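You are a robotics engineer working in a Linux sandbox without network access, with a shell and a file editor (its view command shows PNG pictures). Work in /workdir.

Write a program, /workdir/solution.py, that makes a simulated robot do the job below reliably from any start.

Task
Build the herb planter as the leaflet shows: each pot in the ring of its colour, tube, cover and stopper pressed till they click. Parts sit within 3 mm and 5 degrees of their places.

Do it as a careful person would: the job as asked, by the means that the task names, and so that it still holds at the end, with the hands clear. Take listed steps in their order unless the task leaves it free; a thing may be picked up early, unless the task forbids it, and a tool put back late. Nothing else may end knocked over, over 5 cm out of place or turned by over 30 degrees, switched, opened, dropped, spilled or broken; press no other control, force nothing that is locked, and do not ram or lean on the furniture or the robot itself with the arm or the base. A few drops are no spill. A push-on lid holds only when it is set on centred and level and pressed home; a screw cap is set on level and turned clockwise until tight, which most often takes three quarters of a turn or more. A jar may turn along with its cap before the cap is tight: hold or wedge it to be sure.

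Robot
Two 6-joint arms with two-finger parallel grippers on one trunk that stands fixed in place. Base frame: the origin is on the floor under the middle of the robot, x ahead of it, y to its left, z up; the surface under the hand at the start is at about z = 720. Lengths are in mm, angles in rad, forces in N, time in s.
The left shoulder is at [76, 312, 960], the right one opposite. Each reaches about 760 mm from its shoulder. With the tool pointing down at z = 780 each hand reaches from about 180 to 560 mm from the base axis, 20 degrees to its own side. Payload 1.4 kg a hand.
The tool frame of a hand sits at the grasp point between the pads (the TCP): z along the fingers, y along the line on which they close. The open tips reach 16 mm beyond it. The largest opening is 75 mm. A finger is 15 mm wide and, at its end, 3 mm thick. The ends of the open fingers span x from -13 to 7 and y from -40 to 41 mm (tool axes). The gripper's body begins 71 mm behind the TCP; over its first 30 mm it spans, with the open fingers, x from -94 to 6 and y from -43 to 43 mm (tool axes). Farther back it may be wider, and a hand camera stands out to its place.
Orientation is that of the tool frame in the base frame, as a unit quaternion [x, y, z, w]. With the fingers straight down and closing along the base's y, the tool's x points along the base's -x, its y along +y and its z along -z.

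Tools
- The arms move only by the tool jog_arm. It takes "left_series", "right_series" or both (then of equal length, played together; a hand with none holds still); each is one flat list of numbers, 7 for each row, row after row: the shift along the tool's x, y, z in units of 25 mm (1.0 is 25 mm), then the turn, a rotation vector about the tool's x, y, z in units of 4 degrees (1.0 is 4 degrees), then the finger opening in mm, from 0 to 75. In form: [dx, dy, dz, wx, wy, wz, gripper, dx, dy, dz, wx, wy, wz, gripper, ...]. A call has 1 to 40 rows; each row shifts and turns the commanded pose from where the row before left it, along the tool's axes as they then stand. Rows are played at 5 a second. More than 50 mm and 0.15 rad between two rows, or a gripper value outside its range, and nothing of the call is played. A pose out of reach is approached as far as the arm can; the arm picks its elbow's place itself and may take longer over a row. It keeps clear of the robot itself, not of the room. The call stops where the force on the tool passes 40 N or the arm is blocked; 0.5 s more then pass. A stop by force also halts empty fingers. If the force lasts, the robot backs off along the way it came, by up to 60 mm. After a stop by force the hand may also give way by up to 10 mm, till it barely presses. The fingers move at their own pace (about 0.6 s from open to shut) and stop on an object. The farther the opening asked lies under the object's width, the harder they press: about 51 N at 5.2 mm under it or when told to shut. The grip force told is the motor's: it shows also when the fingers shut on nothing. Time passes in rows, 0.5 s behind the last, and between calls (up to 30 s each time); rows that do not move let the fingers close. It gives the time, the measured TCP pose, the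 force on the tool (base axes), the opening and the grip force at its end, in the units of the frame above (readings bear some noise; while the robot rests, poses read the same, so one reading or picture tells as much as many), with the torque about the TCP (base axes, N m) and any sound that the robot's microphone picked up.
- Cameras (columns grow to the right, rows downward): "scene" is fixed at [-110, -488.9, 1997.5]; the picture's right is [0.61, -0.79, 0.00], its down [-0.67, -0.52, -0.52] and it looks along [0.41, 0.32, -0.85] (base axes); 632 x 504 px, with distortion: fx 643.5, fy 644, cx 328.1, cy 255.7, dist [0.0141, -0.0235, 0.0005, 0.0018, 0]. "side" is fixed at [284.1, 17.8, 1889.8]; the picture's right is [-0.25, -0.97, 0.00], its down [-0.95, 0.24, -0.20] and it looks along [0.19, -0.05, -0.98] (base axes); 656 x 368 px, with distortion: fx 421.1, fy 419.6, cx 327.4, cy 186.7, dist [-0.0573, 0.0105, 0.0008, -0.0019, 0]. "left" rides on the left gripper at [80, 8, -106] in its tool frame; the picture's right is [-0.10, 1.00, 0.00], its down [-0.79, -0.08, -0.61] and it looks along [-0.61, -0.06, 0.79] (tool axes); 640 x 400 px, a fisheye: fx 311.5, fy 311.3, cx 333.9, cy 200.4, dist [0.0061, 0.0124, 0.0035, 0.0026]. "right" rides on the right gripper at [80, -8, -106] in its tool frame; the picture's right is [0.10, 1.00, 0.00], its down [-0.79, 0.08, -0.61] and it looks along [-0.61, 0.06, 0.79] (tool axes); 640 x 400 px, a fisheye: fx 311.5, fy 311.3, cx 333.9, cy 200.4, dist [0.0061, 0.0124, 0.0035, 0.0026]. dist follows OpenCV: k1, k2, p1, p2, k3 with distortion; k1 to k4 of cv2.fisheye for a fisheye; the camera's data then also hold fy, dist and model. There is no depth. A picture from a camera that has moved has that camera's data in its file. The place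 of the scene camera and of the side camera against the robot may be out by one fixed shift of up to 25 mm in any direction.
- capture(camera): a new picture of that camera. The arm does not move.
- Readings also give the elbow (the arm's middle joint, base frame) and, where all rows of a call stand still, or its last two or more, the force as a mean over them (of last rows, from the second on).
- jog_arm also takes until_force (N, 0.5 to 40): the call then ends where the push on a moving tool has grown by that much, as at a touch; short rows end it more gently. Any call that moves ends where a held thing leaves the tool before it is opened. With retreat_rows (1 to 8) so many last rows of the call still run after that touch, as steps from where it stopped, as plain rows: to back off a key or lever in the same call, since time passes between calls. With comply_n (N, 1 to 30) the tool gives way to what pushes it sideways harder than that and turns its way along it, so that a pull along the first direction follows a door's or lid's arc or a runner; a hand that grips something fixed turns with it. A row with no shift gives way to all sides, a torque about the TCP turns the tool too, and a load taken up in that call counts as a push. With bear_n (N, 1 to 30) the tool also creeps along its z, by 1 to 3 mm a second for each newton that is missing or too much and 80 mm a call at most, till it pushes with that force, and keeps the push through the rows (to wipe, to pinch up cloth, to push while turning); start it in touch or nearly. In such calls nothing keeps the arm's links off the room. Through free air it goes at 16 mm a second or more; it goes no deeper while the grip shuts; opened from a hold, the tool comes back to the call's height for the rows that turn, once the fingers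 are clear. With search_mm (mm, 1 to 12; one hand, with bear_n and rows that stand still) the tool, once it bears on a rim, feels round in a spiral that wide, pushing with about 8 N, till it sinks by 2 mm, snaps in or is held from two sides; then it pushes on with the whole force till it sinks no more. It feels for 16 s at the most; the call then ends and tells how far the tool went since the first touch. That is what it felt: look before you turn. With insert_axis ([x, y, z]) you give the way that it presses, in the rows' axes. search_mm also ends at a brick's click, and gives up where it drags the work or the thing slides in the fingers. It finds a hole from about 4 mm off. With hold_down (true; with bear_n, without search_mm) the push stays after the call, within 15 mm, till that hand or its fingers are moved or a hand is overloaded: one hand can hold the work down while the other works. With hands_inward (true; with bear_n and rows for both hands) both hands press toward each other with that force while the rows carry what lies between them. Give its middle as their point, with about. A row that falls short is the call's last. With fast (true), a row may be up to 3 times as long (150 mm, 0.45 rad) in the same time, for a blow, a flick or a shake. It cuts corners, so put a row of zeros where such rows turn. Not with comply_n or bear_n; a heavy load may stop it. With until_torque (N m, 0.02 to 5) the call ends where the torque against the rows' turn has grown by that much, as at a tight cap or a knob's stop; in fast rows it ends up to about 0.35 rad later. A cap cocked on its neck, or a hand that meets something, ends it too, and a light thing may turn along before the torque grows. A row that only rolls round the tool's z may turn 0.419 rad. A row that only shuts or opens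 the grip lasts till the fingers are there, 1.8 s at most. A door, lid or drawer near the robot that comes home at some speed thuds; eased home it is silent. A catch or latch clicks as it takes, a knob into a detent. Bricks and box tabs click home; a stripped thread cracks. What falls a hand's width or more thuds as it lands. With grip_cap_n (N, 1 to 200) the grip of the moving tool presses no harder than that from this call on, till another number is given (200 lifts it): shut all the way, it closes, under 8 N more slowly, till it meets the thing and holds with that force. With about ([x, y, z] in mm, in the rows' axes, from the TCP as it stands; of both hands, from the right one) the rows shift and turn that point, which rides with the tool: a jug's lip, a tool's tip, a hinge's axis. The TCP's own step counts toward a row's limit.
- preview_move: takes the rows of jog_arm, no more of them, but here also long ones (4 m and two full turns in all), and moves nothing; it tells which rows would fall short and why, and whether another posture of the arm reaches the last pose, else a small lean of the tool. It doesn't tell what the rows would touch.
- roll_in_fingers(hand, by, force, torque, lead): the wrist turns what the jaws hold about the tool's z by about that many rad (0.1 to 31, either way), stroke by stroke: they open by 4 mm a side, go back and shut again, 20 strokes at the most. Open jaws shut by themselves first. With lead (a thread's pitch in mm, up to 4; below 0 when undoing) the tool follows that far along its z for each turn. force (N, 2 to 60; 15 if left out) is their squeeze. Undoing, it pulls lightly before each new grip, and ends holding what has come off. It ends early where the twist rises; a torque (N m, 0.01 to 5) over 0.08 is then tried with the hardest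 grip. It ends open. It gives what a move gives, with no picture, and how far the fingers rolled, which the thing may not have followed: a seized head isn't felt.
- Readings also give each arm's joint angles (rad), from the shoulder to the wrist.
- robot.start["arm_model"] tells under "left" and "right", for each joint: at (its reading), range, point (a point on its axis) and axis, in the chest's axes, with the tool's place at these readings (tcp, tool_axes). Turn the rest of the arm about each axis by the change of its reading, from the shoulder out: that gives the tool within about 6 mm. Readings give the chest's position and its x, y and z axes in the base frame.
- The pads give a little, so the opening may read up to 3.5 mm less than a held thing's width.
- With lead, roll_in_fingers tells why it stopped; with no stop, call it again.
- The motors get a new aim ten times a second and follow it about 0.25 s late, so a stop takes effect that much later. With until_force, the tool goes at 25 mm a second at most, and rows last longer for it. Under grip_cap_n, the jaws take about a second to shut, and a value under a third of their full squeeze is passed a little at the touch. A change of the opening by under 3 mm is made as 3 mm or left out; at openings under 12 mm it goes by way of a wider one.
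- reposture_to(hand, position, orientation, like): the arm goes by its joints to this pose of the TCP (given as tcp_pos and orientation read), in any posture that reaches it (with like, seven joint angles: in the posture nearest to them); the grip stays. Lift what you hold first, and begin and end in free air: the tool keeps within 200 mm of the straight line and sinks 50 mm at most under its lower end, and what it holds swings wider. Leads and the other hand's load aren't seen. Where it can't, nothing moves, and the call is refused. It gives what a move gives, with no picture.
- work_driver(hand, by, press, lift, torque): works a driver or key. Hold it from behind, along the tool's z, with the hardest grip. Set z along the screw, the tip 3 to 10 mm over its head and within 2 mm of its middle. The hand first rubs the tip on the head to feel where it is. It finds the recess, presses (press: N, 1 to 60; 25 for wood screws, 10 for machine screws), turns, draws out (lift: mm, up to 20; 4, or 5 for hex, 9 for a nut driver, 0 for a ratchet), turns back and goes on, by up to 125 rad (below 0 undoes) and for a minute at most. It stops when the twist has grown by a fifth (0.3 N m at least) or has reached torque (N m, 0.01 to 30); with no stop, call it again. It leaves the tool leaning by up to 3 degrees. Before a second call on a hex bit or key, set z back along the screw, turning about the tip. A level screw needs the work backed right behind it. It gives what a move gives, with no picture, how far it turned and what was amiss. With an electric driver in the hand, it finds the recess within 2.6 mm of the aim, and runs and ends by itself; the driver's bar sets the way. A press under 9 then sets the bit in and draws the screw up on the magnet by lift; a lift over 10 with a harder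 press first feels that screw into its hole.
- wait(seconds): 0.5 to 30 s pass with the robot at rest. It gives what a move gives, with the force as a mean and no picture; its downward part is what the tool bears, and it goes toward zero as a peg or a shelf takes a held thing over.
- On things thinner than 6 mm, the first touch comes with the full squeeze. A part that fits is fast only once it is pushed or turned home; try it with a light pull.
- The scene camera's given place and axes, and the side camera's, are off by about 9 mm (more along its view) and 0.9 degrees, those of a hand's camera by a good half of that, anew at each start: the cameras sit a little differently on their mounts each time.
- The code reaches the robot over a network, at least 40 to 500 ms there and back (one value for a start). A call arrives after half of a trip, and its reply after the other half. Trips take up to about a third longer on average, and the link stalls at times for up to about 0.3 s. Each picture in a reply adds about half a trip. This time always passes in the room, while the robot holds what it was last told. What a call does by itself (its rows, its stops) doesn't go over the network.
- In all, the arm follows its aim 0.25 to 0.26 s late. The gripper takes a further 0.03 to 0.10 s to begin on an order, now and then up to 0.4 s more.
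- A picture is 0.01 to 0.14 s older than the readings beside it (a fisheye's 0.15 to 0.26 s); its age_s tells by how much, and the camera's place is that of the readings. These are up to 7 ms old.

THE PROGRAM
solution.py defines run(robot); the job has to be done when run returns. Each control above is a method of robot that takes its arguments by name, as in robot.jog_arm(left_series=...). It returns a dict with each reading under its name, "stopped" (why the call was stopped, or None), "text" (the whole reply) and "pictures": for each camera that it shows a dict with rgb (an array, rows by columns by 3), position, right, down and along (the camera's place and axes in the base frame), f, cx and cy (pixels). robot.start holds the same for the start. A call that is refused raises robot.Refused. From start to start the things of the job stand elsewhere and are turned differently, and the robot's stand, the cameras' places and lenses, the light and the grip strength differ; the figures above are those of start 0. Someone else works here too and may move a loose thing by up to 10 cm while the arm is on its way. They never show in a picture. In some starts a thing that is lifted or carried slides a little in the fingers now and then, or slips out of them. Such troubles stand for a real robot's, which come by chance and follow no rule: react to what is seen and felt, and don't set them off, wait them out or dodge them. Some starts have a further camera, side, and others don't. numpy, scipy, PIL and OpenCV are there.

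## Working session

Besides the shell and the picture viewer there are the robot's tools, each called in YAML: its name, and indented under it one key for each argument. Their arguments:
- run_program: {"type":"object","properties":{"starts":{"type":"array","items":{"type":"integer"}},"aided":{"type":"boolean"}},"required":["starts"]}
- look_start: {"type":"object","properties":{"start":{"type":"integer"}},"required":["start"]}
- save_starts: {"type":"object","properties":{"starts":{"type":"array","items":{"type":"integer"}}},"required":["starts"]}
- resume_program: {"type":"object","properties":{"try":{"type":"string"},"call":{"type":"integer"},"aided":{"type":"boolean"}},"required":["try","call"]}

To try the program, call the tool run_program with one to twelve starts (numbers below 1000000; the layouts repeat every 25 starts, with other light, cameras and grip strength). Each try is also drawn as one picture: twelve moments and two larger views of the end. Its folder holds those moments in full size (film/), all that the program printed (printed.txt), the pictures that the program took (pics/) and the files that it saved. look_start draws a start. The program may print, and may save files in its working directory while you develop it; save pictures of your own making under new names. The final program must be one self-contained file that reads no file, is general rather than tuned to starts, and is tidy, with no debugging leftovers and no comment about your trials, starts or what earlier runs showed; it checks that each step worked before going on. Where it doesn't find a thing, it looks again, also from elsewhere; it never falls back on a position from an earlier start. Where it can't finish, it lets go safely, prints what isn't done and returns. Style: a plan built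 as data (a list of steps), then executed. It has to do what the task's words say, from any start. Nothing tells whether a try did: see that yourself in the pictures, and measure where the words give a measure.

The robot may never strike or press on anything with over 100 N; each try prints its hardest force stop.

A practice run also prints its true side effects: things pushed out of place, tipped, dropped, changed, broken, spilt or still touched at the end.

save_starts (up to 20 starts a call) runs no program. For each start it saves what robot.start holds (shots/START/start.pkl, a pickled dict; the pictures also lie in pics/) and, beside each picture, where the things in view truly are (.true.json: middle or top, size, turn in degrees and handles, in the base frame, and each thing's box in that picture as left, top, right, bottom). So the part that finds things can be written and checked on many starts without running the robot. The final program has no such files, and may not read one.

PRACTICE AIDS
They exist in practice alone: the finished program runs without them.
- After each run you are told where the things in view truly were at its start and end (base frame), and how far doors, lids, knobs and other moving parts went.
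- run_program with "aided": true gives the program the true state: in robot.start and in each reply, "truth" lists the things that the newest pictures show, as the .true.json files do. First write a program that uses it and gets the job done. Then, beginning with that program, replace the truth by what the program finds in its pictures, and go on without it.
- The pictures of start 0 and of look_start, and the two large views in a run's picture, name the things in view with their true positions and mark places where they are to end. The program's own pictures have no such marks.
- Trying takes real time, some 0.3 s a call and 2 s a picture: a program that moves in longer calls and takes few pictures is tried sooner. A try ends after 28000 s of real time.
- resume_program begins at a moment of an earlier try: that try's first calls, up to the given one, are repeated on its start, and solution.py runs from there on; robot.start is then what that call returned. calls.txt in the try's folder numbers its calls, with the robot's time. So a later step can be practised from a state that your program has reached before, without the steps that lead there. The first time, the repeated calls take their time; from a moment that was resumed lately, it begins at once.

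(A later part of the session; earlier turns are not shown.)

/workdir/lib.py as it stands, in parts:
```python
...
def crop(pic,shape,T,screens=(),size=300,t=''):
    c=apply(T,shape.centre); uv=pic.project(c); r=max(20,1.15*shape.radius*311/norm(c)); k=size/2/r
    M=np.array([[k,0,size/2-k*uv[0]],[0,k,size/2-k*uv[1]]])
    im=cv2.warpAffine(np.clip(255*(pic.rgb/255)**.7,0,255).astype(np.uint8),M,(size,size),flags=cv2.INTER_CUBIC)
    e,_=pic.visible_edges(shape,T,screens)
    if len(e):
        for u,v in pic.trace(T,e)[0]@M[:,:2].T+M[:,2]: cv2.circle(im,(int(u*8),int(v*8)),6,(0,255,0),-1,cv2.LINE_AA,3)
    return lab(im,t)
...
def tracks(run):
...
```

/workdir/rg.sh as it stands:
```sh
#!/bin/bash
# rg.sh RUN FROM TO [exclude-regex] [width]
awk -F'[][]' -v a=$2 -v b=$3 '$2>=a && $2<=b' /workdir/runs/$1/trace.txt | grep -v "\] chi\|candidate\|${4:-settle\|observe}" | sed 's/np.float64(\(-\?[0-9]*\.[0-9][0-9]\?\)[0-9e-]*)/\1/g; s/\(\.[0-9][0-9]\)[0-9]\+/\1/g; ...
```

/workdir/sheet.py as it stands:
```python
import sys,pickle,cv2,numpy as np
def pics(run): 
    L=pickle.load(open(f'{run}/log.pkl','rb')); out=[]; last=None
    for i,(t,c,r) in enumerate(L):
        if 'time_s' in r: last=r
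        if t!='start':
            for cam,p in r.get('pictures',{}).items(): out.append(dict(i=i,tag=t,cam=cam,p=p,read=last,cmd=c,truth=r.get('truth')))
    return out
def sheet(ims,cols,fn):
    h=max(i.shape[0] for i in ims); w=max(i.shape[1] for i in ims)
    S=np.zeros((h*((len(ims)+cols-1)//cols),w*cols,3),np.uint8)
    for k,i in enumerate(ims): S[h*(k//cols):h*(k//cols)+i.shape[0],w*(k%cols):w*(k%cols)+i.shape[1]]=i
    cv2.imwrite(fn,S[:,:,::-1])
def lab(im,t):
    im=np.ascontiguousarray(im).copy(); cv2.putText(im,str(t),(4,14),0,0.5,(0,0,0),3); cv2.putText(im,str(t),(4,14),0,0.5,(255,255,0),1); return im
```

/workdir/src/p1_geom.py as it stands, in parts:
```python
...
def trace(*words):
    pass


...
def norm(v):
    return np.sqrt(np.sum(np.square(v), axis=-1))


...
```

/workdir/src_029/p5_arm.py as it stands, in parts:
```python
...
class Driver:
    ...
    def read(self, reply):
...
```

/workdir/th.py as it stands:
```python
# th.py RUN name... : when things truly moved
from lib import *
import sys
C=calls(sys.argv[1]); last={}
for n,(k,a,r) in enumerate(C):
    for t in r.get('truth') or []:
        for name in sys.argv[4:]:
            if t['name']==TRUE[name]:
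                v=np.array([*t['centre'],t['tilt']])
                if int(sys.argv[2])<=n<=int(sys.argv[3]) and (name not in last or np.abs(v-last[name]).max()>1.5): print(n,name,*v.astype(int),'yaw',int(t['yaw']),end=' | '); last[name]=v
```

```bash
cd /workdir && rm br.py; python3 - <<'E'
import glob,re,ast
import numpy as np
pot=[];oth=[]
for f in sorted(glob.glob('runs/02[5-9]_*/trace.txt')+glob.glob('runs/030_*/trace.txt')):
    L=[l for l in open(f).read().split('\n') if '] chi' not in l]
    for i,l in enumerate(L):
        if '] pot check' in l or ('] press ' in l and '] press ' not in L[i-1] and 'heard' not in L[i-1]):
            name=l.split()[3]+' pot' if 'pot check' in l else l.split()[2]
            ms=[]
            for m in L[i-1:max(0,i-25):-1]:
                if 'observe' in m:
                    d=ast.literal_eval(m[m.index('{'):])
                    if next(iter(d))==name: ms.append(d[name] or 0)
                elif 'check' in m or 'DONE' in m or 'released' in m: break
            (pot if 'pot' in name else oth).append((max(ms or [0]),f.split('/')[1],name,ms))
print(sorted(pot)[:8],len(pot)); print(sorted(oth)[:6],len(oth))
E
bash rg.sh 030_start27 176 470 "settle" 190 | grep -v "option\|observe.*'planter'" | head -70;  python th.py 030_start27 170 470 stopper | cut -c1-1500
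```

```text
[(0.59, '030_start13', 'orange pot', [0.59, 0.58, 0]), (0.81, '025_start23', 'orange pot', [0.81, 0.6]), (0.81, '030_start2', 'orange pot', [0.81, 0.8]), (0.84, '025_start3', 'orange pot', [0.84, 0.83]), (0.84, '027_start4', 'orange pot', [0.84, 0.82]), (0.84, '028_start24', 'orange pot', [0.84, 0.8]), (0.85, '025_start2', 'orange pot', [0.85, 0.85]), (0.85, '027_start1', 'orange pot', [0.85, 0.83])] 96
[(0.76, '027_start6', 'cover', [0.76, 0.69, 0.71, 0.58, 0, 0]), (0.91, '028_start21', 'stopper', [0.68, 0.78, 0.81, 0.75, 0.91, 0.88])] 2
[179] observe left {'stopper': 0.77, 'orange pot': 0.79}
[182] observe left {'stopper': 0.65, 'orange pot': 0.72}
[192] observe left {'stopper': 0, 'orange pot': 0.71}
[192] TROUBLE press the stopper in the stopper is not between the fingers 
[197] observe left {'stopper': 0.77, 'orange pot': 1.0}
[201] observe left {'stopper': 0.86, 'deck': 0.67, 'orange pot': 0.97}
[203] heard/stopped None stopped (left hand): the arm was blocked; the commanded pose is now the measured one
[206] observe left {'stopper': None, 'orange pot': 0.68}
[206] search stopper 0.42 [ 0.95 -0.09 0.3 609.58 171.05 726.31]
[226] search stopper 0.44 [ 0.95 -0.08 0.31 610.23 171.4 727.24]
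[247] search stopper 0.43 [ 0.95 -0.08 0.31 610.4 171.62 727.3 ]
[268] search stopper 1.28 [ 0.94 -0.05 0.32 608.58 171.03 723.84]
[268] fetch stopper left 0.37 10 [ -0.86 0.04 -0.51 0.05 1. -0. 0.51 -0.02 -0.86 614.53 170.75 739.52]
[271] observe left {'stopper': 0.63, 'orange pot': 0.69}
[274] observe left {'stopper': 0, 'orange pot': 0.77}
[274] TROUBLE press the stopper in the stopper is not before the fingers 
[279] observe left {'stopper': 0.76, 'orange pot': 0}
[283] observe left {'stopper': 0.56, 'orange pot': 0}
[287] observe left {'stopper': 0.63, 'purple pot': 0}
[287] search stopper 0.23 [ 0.95 -0.02 0.32 601.11 172.64 725.77]
[307] search stopper 0.56 [ 0.95 -0.03 0.32 599.78 171.46 726.16]
[328] search stopper 0.52 [ 0.95 -0.03 0.32 599.93 171.59 726.05]
[348] search stopper 1.40 [ 0.94 -0.02 0.34 601.3 172.27 724.87]
[348] fetch stopper left 1.19 18 [ -0.85 0.02 -0.53 0.02 1. -0. 0.53 -0.01 -0.85 608.62 172.11 738.08]
[352] observe left {'stopper': 0.86, 'orange pot': 0}
[355] observe left {'stopper': 0.64, 'orange pot': 0.8}
[365] observe left {'stopper': 0, 'orange pot': 0}
[365] TROUBLE press the stopper in the stopper is not between the fingers 
[370] observe left {'stopper': 0.6, 'orange pot': 0.81}
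[374] observe left {'stopper': 0.55, 'orange pot': 0.81}
[378] observe left {'stopper': 0, 'orange pot': 0.68}
[378] search stopper 0.57 [ 0.99 -0.1 -0.03 620.98 170.2 731.68]
[398] search stopper 0.87 [ 0.99 -0.11 -0.05 620.15 169.38 731.55]
[398] fetch stopper left 1.05 18 [ -0.83 0.09 -0.55 0.11 0.99 -0. 0.54 -0.06 -0.84 628.08 168.5 738.77]
[402] observe left {'stopper': 0.68, 'orange pot': 0.78}
[405] observe left {'stopper': 0.72, 'orange pot': 0}
[415] observe left {'stopper': 0}
[415] TROUBLE press the stopper in the stopper is not between the fingers 
[420] observe left {'stopper': 0, 'orange pot': 0.66}
[424] observe left {'stopper': None, 'deck': 0, 'orange pot': 0.92}
[428] observe left {'stopper': 0, 'orange pot': 0.81, 'purple pot': 0.9, 'yellow pot': 0.68}
[428] search stopper 0.58 [ 0.04 -0.01 -1. 660.84 152.53 741.82]
[430] TROUBLE press the stopper in the left arm was stopped on its way 
[435] observe left {'deck': 0.88, 'purple pot': 0.91, 'float': 0.97}
[439] observe left {'deck': 0.86}
[443] observe left {'stopper': 0.83}
[447] observe left {'stopper': 0.77, 'orange pot': 0.84, 'yellow pot': 0.74}
[451] observe left {'stopper': 0.88, 'deck': 0.95, 'purple pot': 0.8}
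[451] TROUBLE press the stopper in there is no way to grip the stopper 
[455] observe left {'stopper': 0.82}
[459] observe left {'stopper': 0.82, 'orange pot': 0.93}
[459] TROUBLE press the stopper in there is no way to grip the stopper 
[462] observe left {'stopper': 0.86, 'orange pot': 0.95}
[466] observe left {'stopper': 0.85}
[466] TROUBLE press the stopper in there is no way to grip the stopper 
[467] DONE take the hands away
[467] real time 951 cpu 113
170 stopper 619 156 733 65 yaw -28 | 357 stopper 620 156 733 67 yaw -30 | 361 stopper 635 155 733 90 yaw -96 | 406 stopper 635 140 734 90 yaw 83 | 
```

```bash
cd /workdir && export OMP_NUM_THREADS=1; cat tv.py | head -20; python - <<'E'
from lib import *
ims=[]
for t in tracks('030_start27'):
    if t['name']=='stopper' and t['n']>160 and t['q'] is not None and norm(t['T'][:3,3])<260:
        ims.append(crop(t.pic,t['shape'],t['T'],t['scr'],230,'%d %.2f'%(t['n'],t['q'])))
print(len(ims)); ims=[ims[i] for i in np.unique(np.linspace(0,len(ims)-1,32).astype(int))]
sheet(ims,8,'v/a.jpg')
E
```

```text
# tv.py NAMES(,) FILTER RUN... : refit logged tracks with the present shapes and draw them
from lib import *
import sys
def refit(t,shape=None,wide=0):
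    shape=shape or t['shape']; pic=t.pic; S=t['S']+spread(wide,wide,pose(shape.centre))
    return pic.fit(shape,t['ex'],S,t['scr'],t['T'] if t['q'] else pic.slide(shape,t['ex'],t['scr'],12))
def show(t,fit,size=330,shape=None):
    pic=t.pic; shape=shape or t['shape']; T=fit.pose if fit else t['ex']
    c=apply(T,shape.centre); uv=pic.project(c); r=max(20,1.15*shape.radius*311/norm(c)); k=size/2/r
    M=np.array([[k,0,size/2-k*uv[0]],[0,k,size/2-k*uv[1]]])
    im=cv2.warpAffine(np.clip(255*(pic.rgb/255)**.75,0,255).astype(np.uint8),M,(size,size),flags=cv2.INTER_CUBIC)
    e,seen=pic.visible_edges(shape,T,t['scr'])
    if len(e):
        px,n=pic.trace(T,e); gap,con,like=pic.find_edges(px,n,e[:,COLOUR],2)
        for (u,v),g,c_,l in zip(px@M[:,:2].T+M[:,2],gap,con,like):
            cv2.circle(im,(int(u*8),int(v*8)),9,(255,255,0) if l<.3 else (0,200,255) if c_<.055 else (255,0,0) if abs(g)>1 else (0,255,0),-1,cv2.LINE_AA,3)
    return lab(im,'%s %s:%d q%s>%.2f s%.1f'%(t['name'],t['run'][2:].replace('start',''),t['n'],t['q'] and round(float(t['q']),2),fit.quality if fit else 0,seen))
if __name__=='__main__':
    ims=[]
    for run in sys.argv[3:]:
32
```

View /workdir/v/a.jpg

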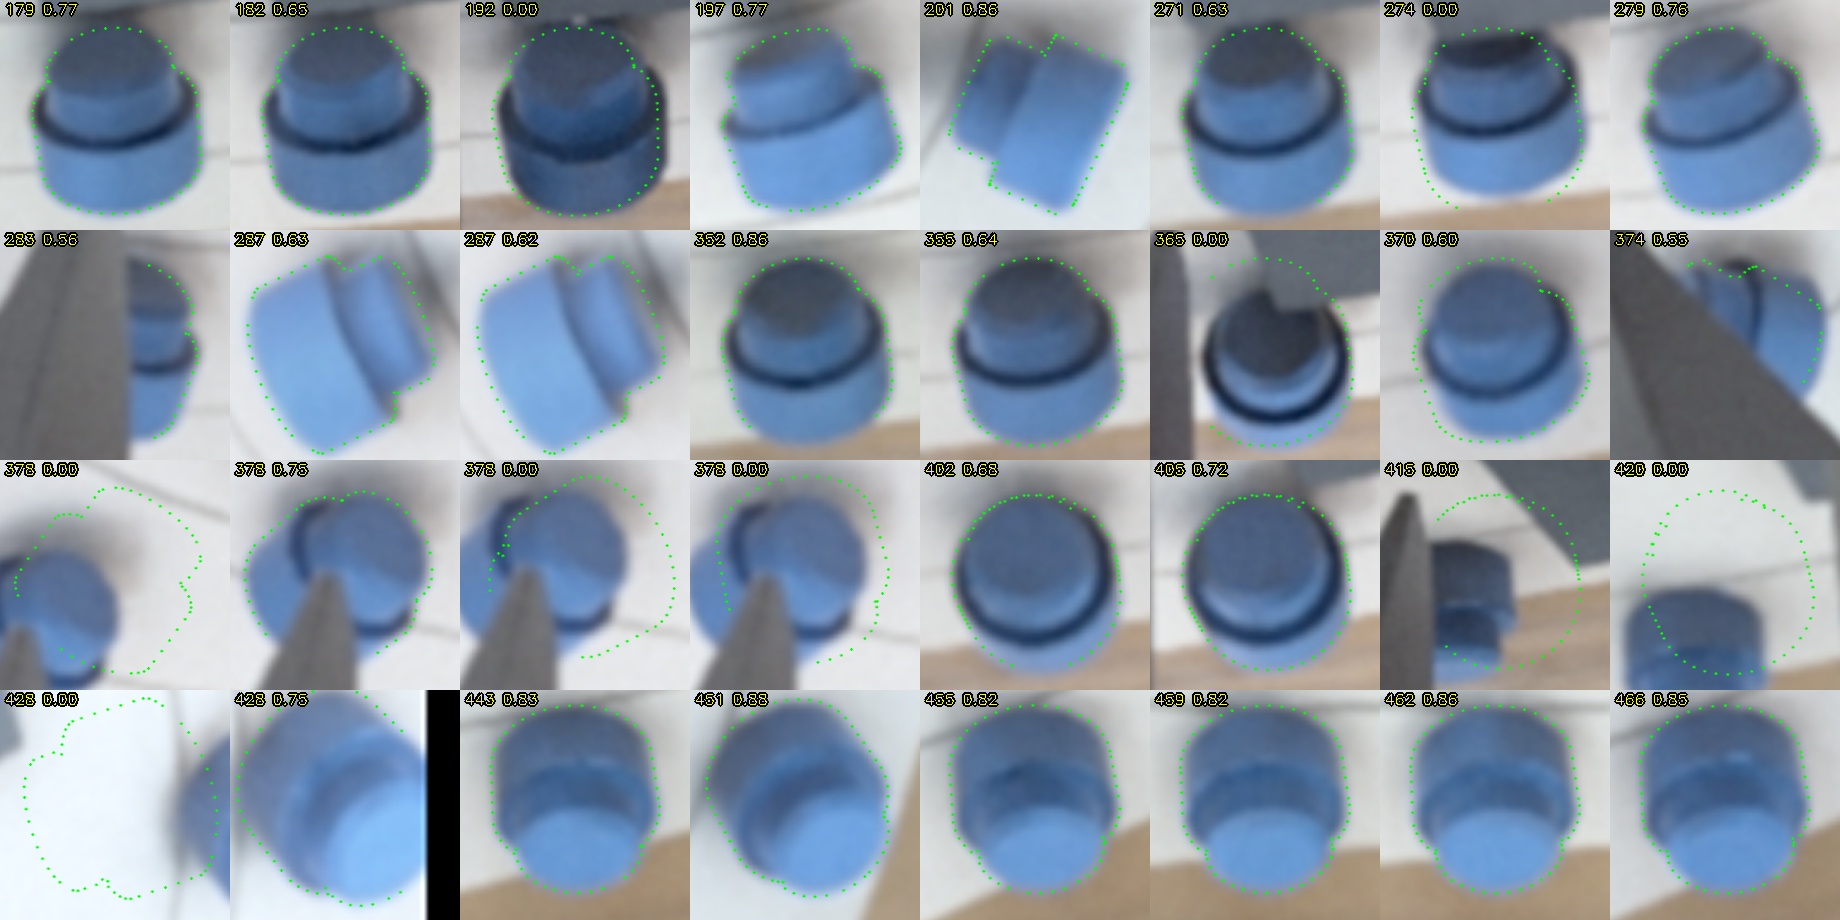

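```bash
cd /workdir && wc -l src/* && cat src/p1_geom* src/p2*
```

```text
   186 src/p1_geom.py
   283 src/p2_shapes.py
   180 src/p3_vision.py
   360 src/p4_scene.py
   160 src/p5_arm.py
   250 src/p6_plan.py
   313 src/p7_hands.py
   553 src/p8_job.py
    44 src/p9_run.py
  2329 total
"""Build the herb planter of the leaflet with two soft arms and their hand cameras.

Lengths are in mm and angles in rad, unless a name says degrees.  A pose is a 4x4 matrix, a twist is
(shift, rotation vector).  PLAN at the end of the file lists the steps; run() executes them.
"""
import copy
import itertools
from collections import Counter, namedtuple
from contextlib import suppress
from functools import cached_property

import cv2
import numpy as np
from scipy.spatial import ConvexHull
from scipy.spatial.transform import Rotation

# ----------------------------------------------------------------------------------------------- geometry

DEG = np.pi / 180
X, Y, Z = np.eye(3)
DOWN = np.diag([-1.0, 1.0, -1.0, 1.0])
TABLE = 720.0


def trace(*words):
    pass


def rot(v):
    return cv2.Rodrigues(np.asarray(v, float).reshape(3))[0]


def pose(p=(0, 0, 0), R=None):
    T = np.eye(4)
    T[:3, 3] = p
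    if R is not None:
        T[:3, :3] = R
    return T


def shift(x=0.0, y=0.0, z=0.0):
    return pose((x, y, z))


def turn(axis, angle):
    return pose(R=rot(axis * angle))


def inv(T):
    return pose(-T[:3, :3].T @ T[:3, 3], T[:3, :3].T)


def apply(T, points):
    return np.asarray(points) @ T[:3, :3].T + T[:3, 3]


def carry(poses, points):
    """Points that ride on each of a stack of poses."""
    return np.einsum("nij,kj->nki", poses[:, :3, :3], points) + poses[:, None, :3, 3]


def norm(v):
    return np.sqrt(np.sum(np.square(v), axis=-1))


def unit(v):
    return np.asarray(v) / (norm(v)[..., None] + 1e-12)


def twist(x):
    return pose(x[:3], rot(x[3:]))


def untwist(T):
    return np.r_[T[:3, 3], Rotation.from_matrix(T[:3, :3]).as_rotvec()]


def adjoint(T):
    """Matrix that takes a twist given in the frame T into the frame that T is given in."""
    A = np.zeros((6, 6))
    A[:3, :3] = A[3:, 3:] = T[:3, :3]
    A[:3, 3:] = np.cross(T[:3, 3], T[:3, :3].T).T
    return A


def spread(mm, degrees, frame=None):
    """Covariance of a twist, from standard deviations along and about the axes of a frame."""
    C = np.diag(np.r_[np.ones(3) * mm, np.ones(3) * degrees * DEG] ** 2)
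    return C if frame is None else adjoint(frame) @ C @ adjoint(frame).T


def angle_between(a, b):
    return float(np.arccos(np.clip(unit(a) @ unit(b), -1, 1)))


def wrap(angle):
    return (angle + np.pi) % (2 * np.pi) - np.pi


def yaw_of(T):
    return float(np.arctan2(T[1, 0], T[0, 0]))


def levelled(T, height):
    return pose((*T[:2, 3], height), rot(Z * yaw_of(T)))


def spun_like(T, model):
    """The pose T, spun about its own z till it is nearest to a model pose."""
    R = T[:3, :3].T @ model[:3, :3]
    return T @ turn(Z, np.arctan2(R[1, 0] - R[0, 1], R[0, 0] + R[1, 1]))


def ramp(x, low, high):
    return np.clip((x - low) / (high - low), 0, 1)


def tool_pose(point, heading, lean):
    """Tool at a point, its fingers leaning from straight down toward a heading."""
    return pose(point) @ turn(Z, heading) @ turn(Y, -lean) @ DOWN


# --------------------------------------------------------------------------------------------- kinematics

SIDE = {"left": 1, "right": -1}
LINKS = (((60, 300, 960), Z), ((20, 0, 0), Y), ((0, 0, 264), Y), ((245, 0, 60), Y), ((0, 0, -74), X), ((0, 0, 0), Z))
FLANGE = shift(-44, 0, -166.3) @ DOWN
JOINT_LOW = np.array([-2.0, -1.535, 0.035 - np.pi / 2, -1.535 - np.pi / 2, -1.535, -2.059])
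JOINT_HIGH = np.array([2.0, 2.059, 3.054 - np.pi / 2, 1.535 - np.pi / 2, 1.535, 2.059])


def joints_from_reading(side, q):
    return np.array([-side * q[0], q[1], q[3] - np.pi / 2, q[4] - np.pi / 2, side * (q[5] - np.pi / 2), side * q[6]])


def reading_from_joints(side, q):
    return [-side * q[0], q[1], 0.0, q[2] + np.pi / 2, q[3] + np.pi / 2, side * q[4] + np.pi / 2, side * q[5]]


def link_frames(side, q):
    T, frames = np.eye(4), []
    for ((x, y, z), axis), angle in zip(LINKS, q):
        T = T @ pose((x, y * side, z), rot(axis * angle))
        frames.append(T)
    return frames


def forward(side, q):
    return link_frames(side, q)[-1] @ FLANGE


def joint_twists(side, q):
    """Base-frame twist of each joint, one to a column."""
    frames = link_frames(side, q)
    axes = np.array([T[:3, :3] @ axis for T, (_, axis) in zip(frames, LINKS)])
    return np.vstack([np.cross([T[:3, 3] for T in frames], axes).T, axes.T])


def inverse(side, T):
    """Joint angles for a tool pose or a stack of them; NaN where the arm is too short."""
    R = T[..., :3, :3]
    wrist = T[..., :3, 3] - 166.3 * R[..., 2] - 44 * R[..., 0] - [60, 300 * side, 960]
    base = np.arctan2(wrist[..., 1], wrist[..., 0])
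    c, s = np.cos(base)[..., None], np.sin(base)[..., None]
    radial, across = c * R[..., 0, :] + s * R[..., 1, :], c * R[..., 1, :] - s * R[..., 0, :]
    pitch = np.arctan2(-radial[..., 2], -R[..., 2, 2])
    r = norm(wrist[..., :2]) - 20 + 74 * np.sin(pitch)
    z = wrist[..., 2] + 74 * np.cos(pitch)
    upper, lower, span = 264, np.hypot(245, 60), np.hypot(r, z)
    span = np.where((span > 120) & (span < upper + lower - 1), span, np.nan)
    shoulder = np.arctan2(r, z) - np.arccos((upper**2 + span**2 - lower**2) / (2 * upper * span))
    elbow = np.pi - np.arccos((upper**2 + lower**2 - span**2) / (2 * upper * lower)) - np.arctan2(245, 60)
    return np.stack([base, shoulder, elbow, pitch - shoulder - elbow, np.arcsin(np.clip(across[..., 2], -1, 1)),
                     np.arctan2(-across[..., 0], across[..., 1])], -1)


def stretch(q):
    """From 0 to 1, how near an arm is to its full length, where it follows its commands badly."""
    return ramp(-np.nan_to_num(q[..., 2]), 0.5, 1.3)


def joint_margin(q):
    """Angle left to the nearest joint limit; negative for a pose out of reach."""
    return np.nan_to_num(np.minimum(q - JOINT_LOW, JOINT_HIGH - q).min(-1), nan=-1.0)


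# ------------------------------------------------------------------------------------------------- shapes

# Hue, its half width (degrees), saturation range and brightness range (relative to the gripper's grey).
COLOURS = {
    "teal": (164, 24, 0.07, 9, 0.1, 99), "blue": (137, 16, 0.33, 9, 0.3, 99), "purple": (70, 34, 0.18, 9, 0.2, 99),
    "orange": (-32, 18, 0.42, 9, 0.2, 99), "yellow": (-80, 18, 0.45, 9, 0.2, 99), "wood": (-53, 28, 0.12, 1.1, 0.3, 99),
    "red": (3, 20, 0.40, 9, 0.2, 99), "slate": (125, 80, 0.04, 0.42, 0.2, 2.2), "white": (0, 360, -1, 0.26, 1.7, 99),
    "grey": (0, 360, -1, 0.40, 0.1, 1.9),
}
COLOUR_INDEX = {name: i for i, name in enumerate(COLOURS)}
COLOUR_TABLE = np.array(list(COLOURS.values()), np.float32)
SHADED_TABLE = COLOUR_TABLE * np.array([1, 1.3, 0.6, 1.2, 0.4, 1], np.float32)

# Columns of an edge table: point, tangent, direction away from the coloured side, normals of the two faces
# that meet there (the same one twice for a mark on a face), colour indices of these faces.
POINT, TANGENT, OUT, FACE, OTHER, COLOUR, OTHER_COLOUR = (*(slice(i, i + 3) for i in range(0, 15, 3)), 15, 16)


def edge_table(points, tangent, out, face, other, *colours):
    table = np.empty((len(points), 17))
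    for column, value in zip((POINT, TANGENT, OUT, FACE, OTHER), (points, tangent, out, face, other)):
        table[:, column] = value
    table[:, COLOUR:] = [COLOUR_INDEX[colour] for colour in colours]
    return table


def along(a, b, step):
    a, b = np.asarray(a, float), np.asarray(b, float)
    n = max(1, int(norm(b - a) / step))
    return a + (np.arange(n)[:, None] + 0.5) / n * (b - a)


def straight_edge(a, b, face, other, colour, step, out=None):
    out = unit(np.add(face, other)) if out is None else out
    return edge_table(along(a, b, step), unit(np.subtract(b, a)), out, face, other, colour)


def round_edge(centre, radius, out, face, other, colour, step, other_colour=None):
    """Circle about z; the three directions are given as (radial, axial)."""
    a = np.linspace(0, 2 * np.pi, max(12, int(2 * np.pi * radius / step)), endpoint=False)
    radial = np.stack([np.cos(a), np.sin(a), 0 * a], 1)
    directions = [radial * r + Z * z for r, z in (out, face, other)]
    return edge_table(centre + radius * radial, np.cross(Z, radial), *directions, colour, other_colour or colour)


def box(*ranges):
    return np.array(list(itertools.product(*ranges)), float)


def box_edges(xs, ys, zs, colour, step):
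    corners = box(xs, ys, zs)
    edges = []
    for a, b in itertools.combinations(corners, 2):
        if np.count_nonzero(a != b) == 1:
            faces = np.diag(np.sign(a - corners.mean(0)))[a == b]
            edges.append(straight_edge(a, b, *faces, colour, step))
    return edges


def frustum(z0, r0, z1, r1, sides=16):
    a = np.linspace(0, 2 * np.pi, sides, endpoint=False)
    return np.vstack([np.stack([r * np.cos(a), r * np.sin(a), z + 0 * a], 1) for z, r in ((z0, r0), (z1, r1))])


class Shape:
    """A union of convex pieces, with the edges that a camera can see on it.

    The key (colour, point, radius) is a patch by which to spot it.  Each rest (pose, yaws) is a way in which it
    can stand or lie on the plane z = 0, with the turns about the vertical that look different.  A stubby shape has
    much the same outline either way up, so its shading counts too.
    """

    stubby = topples = False

    def __init__(self, pieces, edges=(), key=None, rests=()):
        self.key, self.rests = key, rests
        self.edges = np.vstack(edges) if len(edges) else np.empty((0, 17))
        self.pieces = pieces
        self.corners = np.vstack(pieces)
        self.centre = (self.corners.min(0) + self.corners.max(0)) / 2
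        self.radius = norm(self.corners - self.centre).max()
        planes = [np.unique(ConvexHull(piece).equations.round(5), axis=0) for piece in pieces]
        self.planes = np.array([np.resize(p, (max(map(len, planes)), 4)) for p in planes])

    def surface(self, step):
        """Points on the surface, about a step apart."""
        points = [self.corners]
        for piece in self.pieces:
            for a, b, c in piece[ConvexHull(piece).simplices]:
                n = int(max(norm(b - a), norm(c - a), norm(c - b)) / step * 1.5) + 1
                points.append([a + (b - a) * i / n + (c - a) * j / n for i in range(n + 1) for j in range(n + 1 - i)])
        points = np.vstack(points)
        return points[np.unique(np.round(points / step), axis=0, return_index=True)[1]]

    @cached_property
    def points(self):
        return self.surface(max(6, self.radius / 9))

    @cached_property
    def padded(self):
        twin = copy.copy(self)
        twin.planes = self.planes - [0, 0, 0, 2.5]
        return twin

    def distance(self, points):
        heights = points @ self.planes[..., :3].reshape(-1, 3).T + self.planes[..., 3].ravel()
        return heights.reshape(*points.shape[:-1], *self.planes.shape[:2]).max(-1).min(-1)

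    def crossings(self, eye, points, grow=0.0):
        """Fractions of the way from the eye to each point at which the ray passes each face inward and enters each piece."""
        normals = self.planes[..., :3]
        rate = ((points - eye) @ normals.reshape(-1, 3).T).reshape(len(points), *normals.shape[:2]) + 1e-9
        t = (grow - normals @ eye - self.planes[..., 3]) / rate
        faces = np.where(rate < 0, t, 0)
        enter, leave = faces.max(-1), np.where(rate > 0, t, np.inf).min(-1)
        return faces, np.where(enter < leave, enter, np.inf)

    def first_hit(self, eye, points, grow=0.0):
        return self.crossings(eye, points, grow)[1].min(-1)

    def normals_seen(self, eye, points):
        faces, pieces = self.crossings(eye, points)
        piece = pieces.argmin(-1)
        return self.planes[piece, faces[np.arange(len(points)), piece].argmax(-1), :3] * np.isfinite(pieces).any(-1)[:, None]

    def outline(self, eye):
        view = unit(eye - self.edges[:, POINT])
        a, b = (np.sum(view * self.edges[:, column], 1) for column in (FACE, OTHER))
        shown = np.where(a == b, a > 0.17, a * b < 0)
        edges = self.edges[shown]
        edges[:, COLOUR] = np.where(a[shown] > 0, edges[:, COLOUR], edges[:, OTHER_COLOUR])
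        return edges

    def unhidden_outline(self, eye):
        edges = self.outline(eye)
        hit = self.first_hit(eye, edges[:, POINT] + edges[:, OUT])
        mark = np.all(edges[:, FACE] == edges[:, OTHER], 1)
        return edges[np.where(mark, hit > 0.97, np.isinf(hit))]


class Lathe(Shape):
    """A round part: a profile of (height, radius, colour of the stretch above) about z."""

    def __init__(self, profile, key, extra_pieces=(), extra_edges=(), step=2.0, stands_on_top=False):
        self.height = profile[-1][0]
        self.stubby, self.topples = self.height < 2 * max(r for _, r, _ in profile), self.height > 6 * profile[0][1]
        ring = np.array([(0, 0)] + [(r, z) for z, r, _ in profile] + [(0, self.height)], float)
        normals = unit(np.diff(ring, axis=0)[:, ::-1] * [1, -1])
        pieces, edges, walls = list(extra_pieces), list(extra_edges), []
        for i, (z, r, tint) in enumerate(profile):
            below, above = normals[i], normals[i + 1]
            bend = below[0] * above[1] - below[1] * above[0]
            if bend > 0.1:
                edges.append(round_edge(Z * z, r, unit(below + above), below, above, profile[max(0, i - 1)][2], step, tint))
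            if i + 1 < len(profile) and profile[i + 1][0] > z:
                z1, r1, _ = profile[i + 1]
                pieces.append(frustum(z, r, z1, r1))
                if z1 - z > 2.5:
                    walls += [(*p, *above, COLOUR_INDEX[tint]) for p in along((r, z), (r1, z1), step)]
        self.walls = np.array(walls * 2)
        self.sides = np.repeat([1, -1], len(walls))
        rests = [(np.eye(4), [0.0])] + [(shift(z=self.height) @ turn(Y, np.pi), [0.0])] * stands_on_top
        hull = ConvexHull(ring)
        for ends, (nr, nz, offset) in zip(hull.simplices, hull.equations):
            if nr > 0.5 and np.ptp(ring[ends, 1]) > 0.4 * self.height:
                rests.append((shift(z=-offset) @ turn(Y, np.arctan2(nr, -nz)), np.arange(0, 360, 10) * DEG))
        super().__init__(pieces, edges, key, rests)

    def outline(self, eye):
        r, z, nr, nz, colour = self.walls.T
        cosine = (r - nz * (eye[2] - z) / nr) / (norm(eye[:2]) + 1e-6)
        a = np.arctan2(eye[1], eye[0]) + self.sides * np.arccos(np.clip(cosine, -1, 1))
        c, s = np.cos(a), np.sin(a)
        n = np.stack([nr * c, nr * s, nz], 1)
        walls = np.column_stack([r * c, r * s, z, -nz * c, -nz * s, nr, n, n, -n, colour, colour])
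        return np.vstack([super().outline(eye), walls[np.abs(cosine) < 0.98]])


DECK_THICKNESS, DECK_LIP = 16.0, 8.0
PLANTER_HEIGHT = 70.0
RINGS = {"orange": (-48, -16), "purple": (19, -16), "yellow": (86, -16)}
TUBE_HOLE, STOPPER_HOLE = (-100, 22), (-100, -28)
FLOAT_HOLDER = (10, 80, 10)


def deck_shape():
    edges = []
    for colour, (x, y) in RINGS.items():
        edges.append(round_edge((x, y, 0), 31, (1, 0), (0, 1), (0, 1), colour, 5))
        edges.append(round_edge((x, y, 0), 23.5, (-1, 0), (0, 1), (0, 1), colour, 5))
    for (x, y), radius in ((TUBE_HOLE, 13.3), (STOPPER_HOLE, 10.3)):
        edges.append(round_edge((x, y, 0), radius, (-1, 0), (0, 1), (0, 1), "wood", 3))
    corners = np.array([(-125, -58, 0), (125, -58, 0), (125, 58, 0), (-125, 58, 0)], float)
    for a, b in zip(corners, np.roll(corners, -1, 0)):
        out = np.cross(unit(b - a), Z)
        edges.append(straight_edge(a, b, Z, out, "wood", 7))
    plate, rail = box((-125, 125), (-58, 58), (DECK_LIP - DECK_THICKNESS, 0)), box((-78, 120), (40, 54), (0, 26.5))
    lip = box((-118, 118), (-51, 51), (-DECK_THICKNESS, 0))
    return Shape([plate, rail, lip], edges, ("purple", (*RINGS["purple"], 0), 31),
                 [(shift(z=DECK_THICKNESS), np.arange(0, 360, 4) * DEG)])


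def planter_shape():
    xs, ys, zs = (-125, 125), (-58, 58), (0, PLANTER_HEIGHT)
    walls = [box(xs, (s * 52, s * 58), zs) for s in (1, -1)] + [box((s * 119, s * 125), ys, zs) for s in (1, -1)]
    return Shape(walls + [box(xs, ys, (0, 3))], box_edges(xs, ys, zs, "teal", 6), ("teal", (0, 0, 50), 50),
                 [(np.eye(4), np.arange(-178, 2, 4) * DEG)])


def board_shape():
    size = (-135, 135), (-160, 160), (0, 10)
    return Shape([box(*size)], box_edges(*size, "slate", 10), ("slate", (0, 0, 10), 130),
                 [(np.eye(4), np.arange(-132, -45, 3) * DEG)])


def pot_shape(colour):
    profile = [(0, 19, colour), (42, 23, colour), (42, 27, colour), (60.3, 27, colour)]
    plant = [frustum(60, 12, 76, 22, 8), frustum(76, 22, 94, 16, 8)]
    soil = round_edge(Z * 60.3, 23.9, (-1, 0), (0, 1), (0, 1), colour, 4)
    return Lathe(profile, (colour, (0, 0, 30), 22), plant, [soil], step=3)


def tube_shape():
    profile = [(0, 11), (2.2, 13), (60, 13), (60, 16), (75, 16), (75, 13), (85, 13), (86, 12)]
    return Lathe([(z, r, "white") for z, r in profile], ("white", (0, 0, 43), 13))


def cover_shape():
    profile = [(0, 16.6, "white"), (0.4, 17, "blue"), (10.5, 17, "white"), (45, 17, "white"), (49, 14, "white")]
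    band = round_edge(Z * 10.5, 17, (0, 1), (1, 0), (1, 0), "blue", 2)
    return Lathe(profile, ("blue", (0, 0, 6), 16), extra_edges=[band], stands_on_top=True)


def stopper_shape():
    profile = [(0, 8.7), (1.3, 10), (9.3, 10), (9.3, 13.5), (21, 13.5), (23, 11)]
    return Lathe([(z, r, "blue") for z, r in profile], ("blue", (0, 0, 14), 11), stands_on_top=True)


def float_shape():
    cork = [(0, 7.7, "wood"), (0.8, 8.5, "wood"), (35.3, 8.5, "wood"), (38, 6, "wood")]
    profile = cork + [(38, 3, "red"), (84, 3, "red"), (84, 7, "red"), (96.5, 7, "red"), (98, 5.5, "red")]
    return Lathe(profile, ("red", (0, 0, 91), 7))


def cups_shape():
    """The two low holders that stand on the parts board, in its frame."""
    return Shape([frustum(0, 14, 10, 14) + FLOAT_HOLDER, frustum(0, 19.5, 18, 19.5) + (105, 99, 10)])


def finger_pieces(side):
    """One finger, with the middle of its pad at the origin and its back toward side * y."""
    levels = [(16, -6, 5.2, 0, 2.7), (-13.5, -31, 7.3, 0.7, 6.4), (-43, -56, 8, 2.3, 18), (-57, -68, 8, 3, 18)]
    slabs = [box((x0, x1), (side * y0, side * y1), (z,)) for z, x0, x1, y0, y1 in levels]
    return [np.vstack(pair) for pair in zip(slabs, slabs[1:])]


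def jaws_shape(opening):
    """Both fingers with the space between them."""
    return Shape([np.vstack([a + Y * opening / 2, b - Y * opening / 2]) for a, b in zip(finger_pieces(1), finger_pieces(-1))])


def open_fingers_shape(opening):
    """The edges that a hand camera sees of its own open fingers."""
    outer = [(5.24, 2.74, 16.13), (7.24, 6.33, -13.49), (8.13, 17.83, -43.2)]
    inner = [(4.77, 0.11, 15.96), (-5.75, 0.07, 15.96), (-18.34, 0.0, 1.28), (-42.29, 1.39, -27.0)]
    edges = []
    for side in (1, -1):
        for line, out, step in ((outer, Y * side, 2.5), (inner, -Y * side, 2.5), ([inner[0], outer[0]], Z, 0.7)):
            line = (np.array(line) + Y * opening / 2) * [1, side, 1]
            edges += [straight_edge(a, b, X, -X, "grey", step, out)[1:-1] for a, b in zip(line, line[1:])]
    shape = Shape([box((-1, 1), (-1, 1), (-1, 1))], edges)
    shape.unhidden_outline = lambda eye: shape.edges
    return shape


FINGERS = {side: Shape(finger_pieces(side)) for side in (1, -1)}
PALM = Shape([box((-10, 9), (-43, 43), (-72, -50)), box((-94, -60), (-43, 43), (-72, -45)),
              box((-94, 8), (-43, 43), (-82, -60)), apply(shift(-44), frustum(-200, 33, -80, 33, 8))])
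CAMERA_MOUNT = Shape([box((64, 104), (-24, 24), (-136, -92)), box((-20, 80), (-20, 20), (-140, -112))])

FOREARM = Shape([np.vstack([box((-35, 35), (-38, 38), (-35, 35)), box((215, 275), (-35, 35), (30, 90))])])
WRIST = Shape([box((-35, 35), (-38, 38), (-105, 30))])
```

```bash
cd /workdir && cat src/p3* 
```

```text
# ----------------------------------------------------------------------------------------------- pictures

Fit = namedtuple("Fit", "pose information gradient quality seen")


class Picture:
    """A fisheye picture of a hand camera, with its colours balanced on the gripper's grey."""

    def __init__(self, data, arm):
        self.arm, self.joints, self.opening = arm, arm.joints, arm.opening
        self.focal = np.array([data["f"], data.get("fy", data["f"])])
        self.middle = np.array([data["cx"], data["cy"]])
        self.dist = np.array(data["dist"], float)
        rgb = data["rgb"].astype(np.float32)
        self.height, self.width = rgb.shape[:2]
        grey = np.median(rgb[-28:-2, self.width // 2 - 90:self.width // 2 + 110].reshape(-1, 3), 0) + 1
        self.rgb = cv2.GaussianBlur(rgb * (grey.mean() / grey * [0.95, 1.0, 1.08]).astype(np.float32), (0, 0), 0.6)
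        self.grey = float(grey.mean())
        self.smooth = cv2.GaussianBlur(self.rgb, (0, 0), 1.0)
        self.log = np.log(self.smooth + 20)
        self.maps = {}

    def bend(self, angle):
        return 1 + np.polyval(np.r_[self.dist[3::-1], 0], angle**2)

    def project(self, points):
        r = norm(points[..., :2]) + 1e-9
        angle = np.arctan2(r, points[..., 2])
        return points[..., :2] * (angle * self.bend(angle) / r)[..., None] * self.focal + self.middle

    def rays(self, pixels):
        m = (pixels - self.middle) / self.focal
        angle = r = norm(m) + 1e-9
        for _ in range(5):
            angle = r / self.bend(angle)
        return np.concatenate([m * (np.sin(angle) / r)[..., None], np.cos(angle)[..., None]], -1)

    def inside(self, pixels, border=5):
        within = np.all((pixels > border) & (pixels < [self.width - border, self.height - border]), -1)
        return within & (norm((pixels - self.middle) / self.focal) < 1.08)

    def likeness(self, rgb, colour, table=COLOUR_TABLE):
        """From 0 to 1, how well RGB values suit a row of a colour table."""
        hue, half, sat_low, sat_high, dark, bright = np.moveaxis(table[colour], -1, 0)
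        log = np.log(rgb + 8)
        a, b = log[..., 0] - log[..., 1], log[..., 2] - log[..., 1]
        saturation, light = np.hypot(a, b), np.log(rgb.mean(-1) / self.grey + 1e-3)
        off = np.abs((np.degrees(np.arctan2(b, a)) - hue + 180) % 360 - 180)
        return (ramp(half - off, -5, 5) * ramp(saturation - sat_low, -0.04, 0.04) * ramp(sat_high - saturation, -0.05, 0.05)
                * ramp(light - np.log(dark), -0.2, 0.2) * ramp(np.log(bright) - light, -0.2, 0.2))

    def colour_map(self, colour):
        if colour not in self.maps:
            self.maps[colour] = self.likeness(self.smooth, colour)
        return self.maps[colour]

    def trace(self, T, edges):
        """Pixels and outward normals of the edges of a shape at the pose T in the camera's frame."""
        points = edges[:, POINT]
        pixels, ahead, beside = self.project(apply(T, [points, points + 0.3 * edges[:, TANGENT],
                                                       points + 0.3 * edges[:, OUT]]))
        normals = unit(ahead - pixels)[:, ::-1] * [1, -1]
        return pixels, normals * np.sign(np.sum((beside - pixels) * normals, 1))[:, None]

    def match(self, outlines, normals, colours, gap, hidden=None):
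        """How well each outline (pixels) separates the shape's colours from their surroundings."""
        limit = [self.width - 1, self.height - 1]
        inner, outer = (np.clip(outlines + (s * gap * normals + 0.5), 0, limit).astype(int).T for s in (-1, 1))
        like = np.zeros(inner.shape[1:], np.float32)
        for colour in np.unique(colours):
            rows = colours == colour
            like[rows] = self.colour_map(int(colour))[inner[1][rows], inner[0][rows]]
        contrast = norm(self.log[inner[1], inner[0]] - self.log[outer[1], outer[0]])
        unseen = ~self.inside(outlines).T
        if hidden is not None:
            unseen |= hidden[outer[1], outer[0]] | hidden[inner[1], inner[0]]
        return np.where(unseen, 0.25, like * contrast / (contrast + 0.15)).mean(0)

    def find_edges(self, pixels, normals, colours, reach):
        """Distance along each normal to the best edge, its contrast and the colour likeness inside it."""
        t = np.arange(-reach - 3, reach + 3.01, 0.5)
        profile = 0
        for aside in (-1, 0, 1):
            at = ((pixels + aside * normals[:, ::-1] * [1, -1])[:, None] + t[:, None] * normals[:, None]).astype(np.float32)
            profile = profile + cv2.remap(self.rgb, at, None, cv2.INTER_LINEAR, borderMode=cv2.BORDER_REPLICATE) / 3
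        like, shaded = (self.likeness(profile, colours.astype(int)[:, None], table) for table in (COLOUR_TABLE, SHADED_TABLE))
        slope = norm(profile[:, 7:-3] - profile[:, 3:-7])
        contrast = slope / (profile[:, 5:-5].mean(-1) + 20)
        beyond, like, t = like[:, 10:], np.maximum(like, 0.45 * shaded), t[5:-5]
        within = np.maximum(like[:, :-10], like[:, 2:-8])
        score = contrast / (contrast + 0.4) * (0.1 + within) * (1.4 - beyond) * np.exp(-0.5 * (t / reach) ** 2)
        peak = (slope[:, 1:-1] >= slope[:, :-2]) & (slope[:, 1:-1] > slope[:, 2:])
        i, k = np.arange(len(pixels)), np.argmax(score[:, 1:-1] * peak, 1) + 1
        a, b, c = slope[i, k - 1], slope[i, k], slope[i, k + 1]
        fine = np.clip(0.5 * (a - c) / np.minimum(a - 2 * b + c, -1e-6), -1, 1)
        return t[k] + 0.5 * fine, contrast[i, k] * peak[i, k - 1], within[i, k]

    @staticmethod
    def screened(points, screens):
        """Which points lie behind one of the screens, each a (shape, pose, margin)."""
        hidden = np.zeros(len(points), bool)
        for shape, where, margin in screens:
            back = inv(where)
            local = apply(back, points)
            near = norm(np.cross(unit(local - back[:3, 3]), shape.centre - back[:3, 3])) < shape.radius + 2 * margin
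            if near.any():
                hidden[near] |= shape.first_hit(back[:3, 3], local[near], margin) < 1
        return hidden

    def hidden_map(self, screens):
        v, u = np.mgrid[2:self.height + 2:4, 2:self.width + 2:4]
        hidden = self.screened(150 * self.rays(np.stack([u.ravel(), v.ravel()], 1)), screens)
        return np.kron(hidden.reshape(u.shape), np.ones((4, 4), bool))

    def visible_edges(self, shape, T, screens):
        """The outline of a shape as far as it shows, and which fraction of it that is."""
        edges = shape.unhidden_outline(inv(T)[:3, 3])
        points = apply(T, edges[:, POINT])
        seen = self.inside(self.project(points)) & ~self.screened(points, screens)
        return edges[seen], seen.sum() / max(1, len(seen))

    def slide(self, shape, T, screens, window):
        """Move a pose across the line of sight to where its outline matches best."""
        edges, _ = self.visible_edges(shape, T, screens)
        if len(edges) < 8:
            return T
        step = max(2.0, window / 10)
        offsets = step * np.array(list(itertools.product(np.arange(-(window // step), window // step + 1), repeat=2)))
        edges = edges[::1 + len(edges) // 120]
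        pixels, normals = self.trace(T, edges)
        score = self.match(pixels + offsets[:, None], normals, edges[:, COLOUR], 1 + 0.75 * step)
        offset = offsets[np.argmax(score - 0.05 * (norm(offsets) / window) ** 2)]
        centre = apply(T, edges[:, POINT].mean(0))
        return pose(self.rays(self.project(centre) + offset) * norm(centre) - centre) @ T

    def shading(self, shape, T, screens, size=40):
        """From 0 to 1, how well the brightness within a shape's outline follows the directions of its faces."""
        centre, back = apply(T, shape.centre), inv(T)
        radius = shape.radius * self.focal[0] / norm(centre)
        pixels = self.project(centre) + np.array(list(itertools.product(np.linspace(-radius, radius, size), repeat=2)))
        points = self.rays(pixels) * norm(centre)
        normals = shape.normals_seen(back[:3, 3], apply(back, points)).reshape(size, size, 3)
        used = cv2.erode(normals.any(-1).astype(np.uint8), np.ones((5, 5), np.uint8)).ravel() > 0
        used &= self.inside(pixels) & ~self.screened(points, screens)
        if used.sum() < 100:
            return 0.5
        light = np.log(cv2.remap(self.rgb, pixels[None, used].astype(np.float32), None, cv2.INTER_LINEAR)[0].mean(-1) + 10)
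        normals = cv2.GaussianBlur(normals, (0, 0), max(0.5, 0.4 * size / radius)).reshape(-1, 3)[used]
        terms = np.column_stack([normals, np.ones(len(normals))])
        unexplained = light - terms @ np.linalg.lstsq(terms, light, rcond=None)[0]
        return 1 - unexplained.var() / (light.var() + 0.02**2)

    def fit(self, shape, expected, covariance, screens, start=None, reaches=(6, 5, 4, 3, 2, 2)):
        """Pose of a shape in the camera's frame from its edges; None if too little of it shows."""
        T = expected if start is None else start
        prior = np.zeros((7, 7))
        prior[:6, :6], prior[6, 6] = np.linalg.inv(covariance), 1 / 0.3**2
        for reach in reaches:
            edges, seen = self.visible_edges(shape, T, screens)
            if len(edges) < 12:
                return None
            pixels, normals = self.trace(T, edges)
            gap, contrast, like = self.find_edges(pixels, normals, edges[:, COLOUR], reach)
            nudged = self.project(apply(T, edges[:, POINT] + 0.1 * np.eye(3)[:, None]))
            slope = np.sum((nudged - pixels) * normals, -1).T / 0.1
            J = np.column_stack([slope, np.cross(edges[:, POINT], slope), np.ones(len(edges))])
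            trust = ramp(contrast, 0.03, 0.2) * (0.1 + 0.9 * like) * min(1, 50 / len(edges)) / 0.45**2
            error, step = np.r_[untwist(inv(expected) @ T), 0], np.zeros(7)
            for scale in (reach, 0.5 * reach, 0.35 * reach):
                weight = trust / (1 + ((gap - J @ step) / scale) ** 2) ** 2
                A, b = J.T * weight @ J, J.T * weight @ gap
                step = np.linalg.solve(A + prior, b - prior @ error)
            T = T @ twist(step[:6])
        good = (np.abs(gap - J @ step) < np.maximum(1, 0.55 * norm(slope))) * ramp(contrast, 0.03, 0.08) * ramp(like, 0.1, 0.5)
        bias = A[:6, 6] / (A[6, 6] + prior[6, 6])
        information = A[:6, :6] - np.outer(bias, A[:6, 6])
        quality = good.mean() * (0.8 + 0.2 * ramp(self.shading(shape, T, screens), 0.25, 0.7) if shape.stubby else 1)
        return Fit(T, information, b[:6] - bias * b[6] - information @ step[:6], quality, seen)
```

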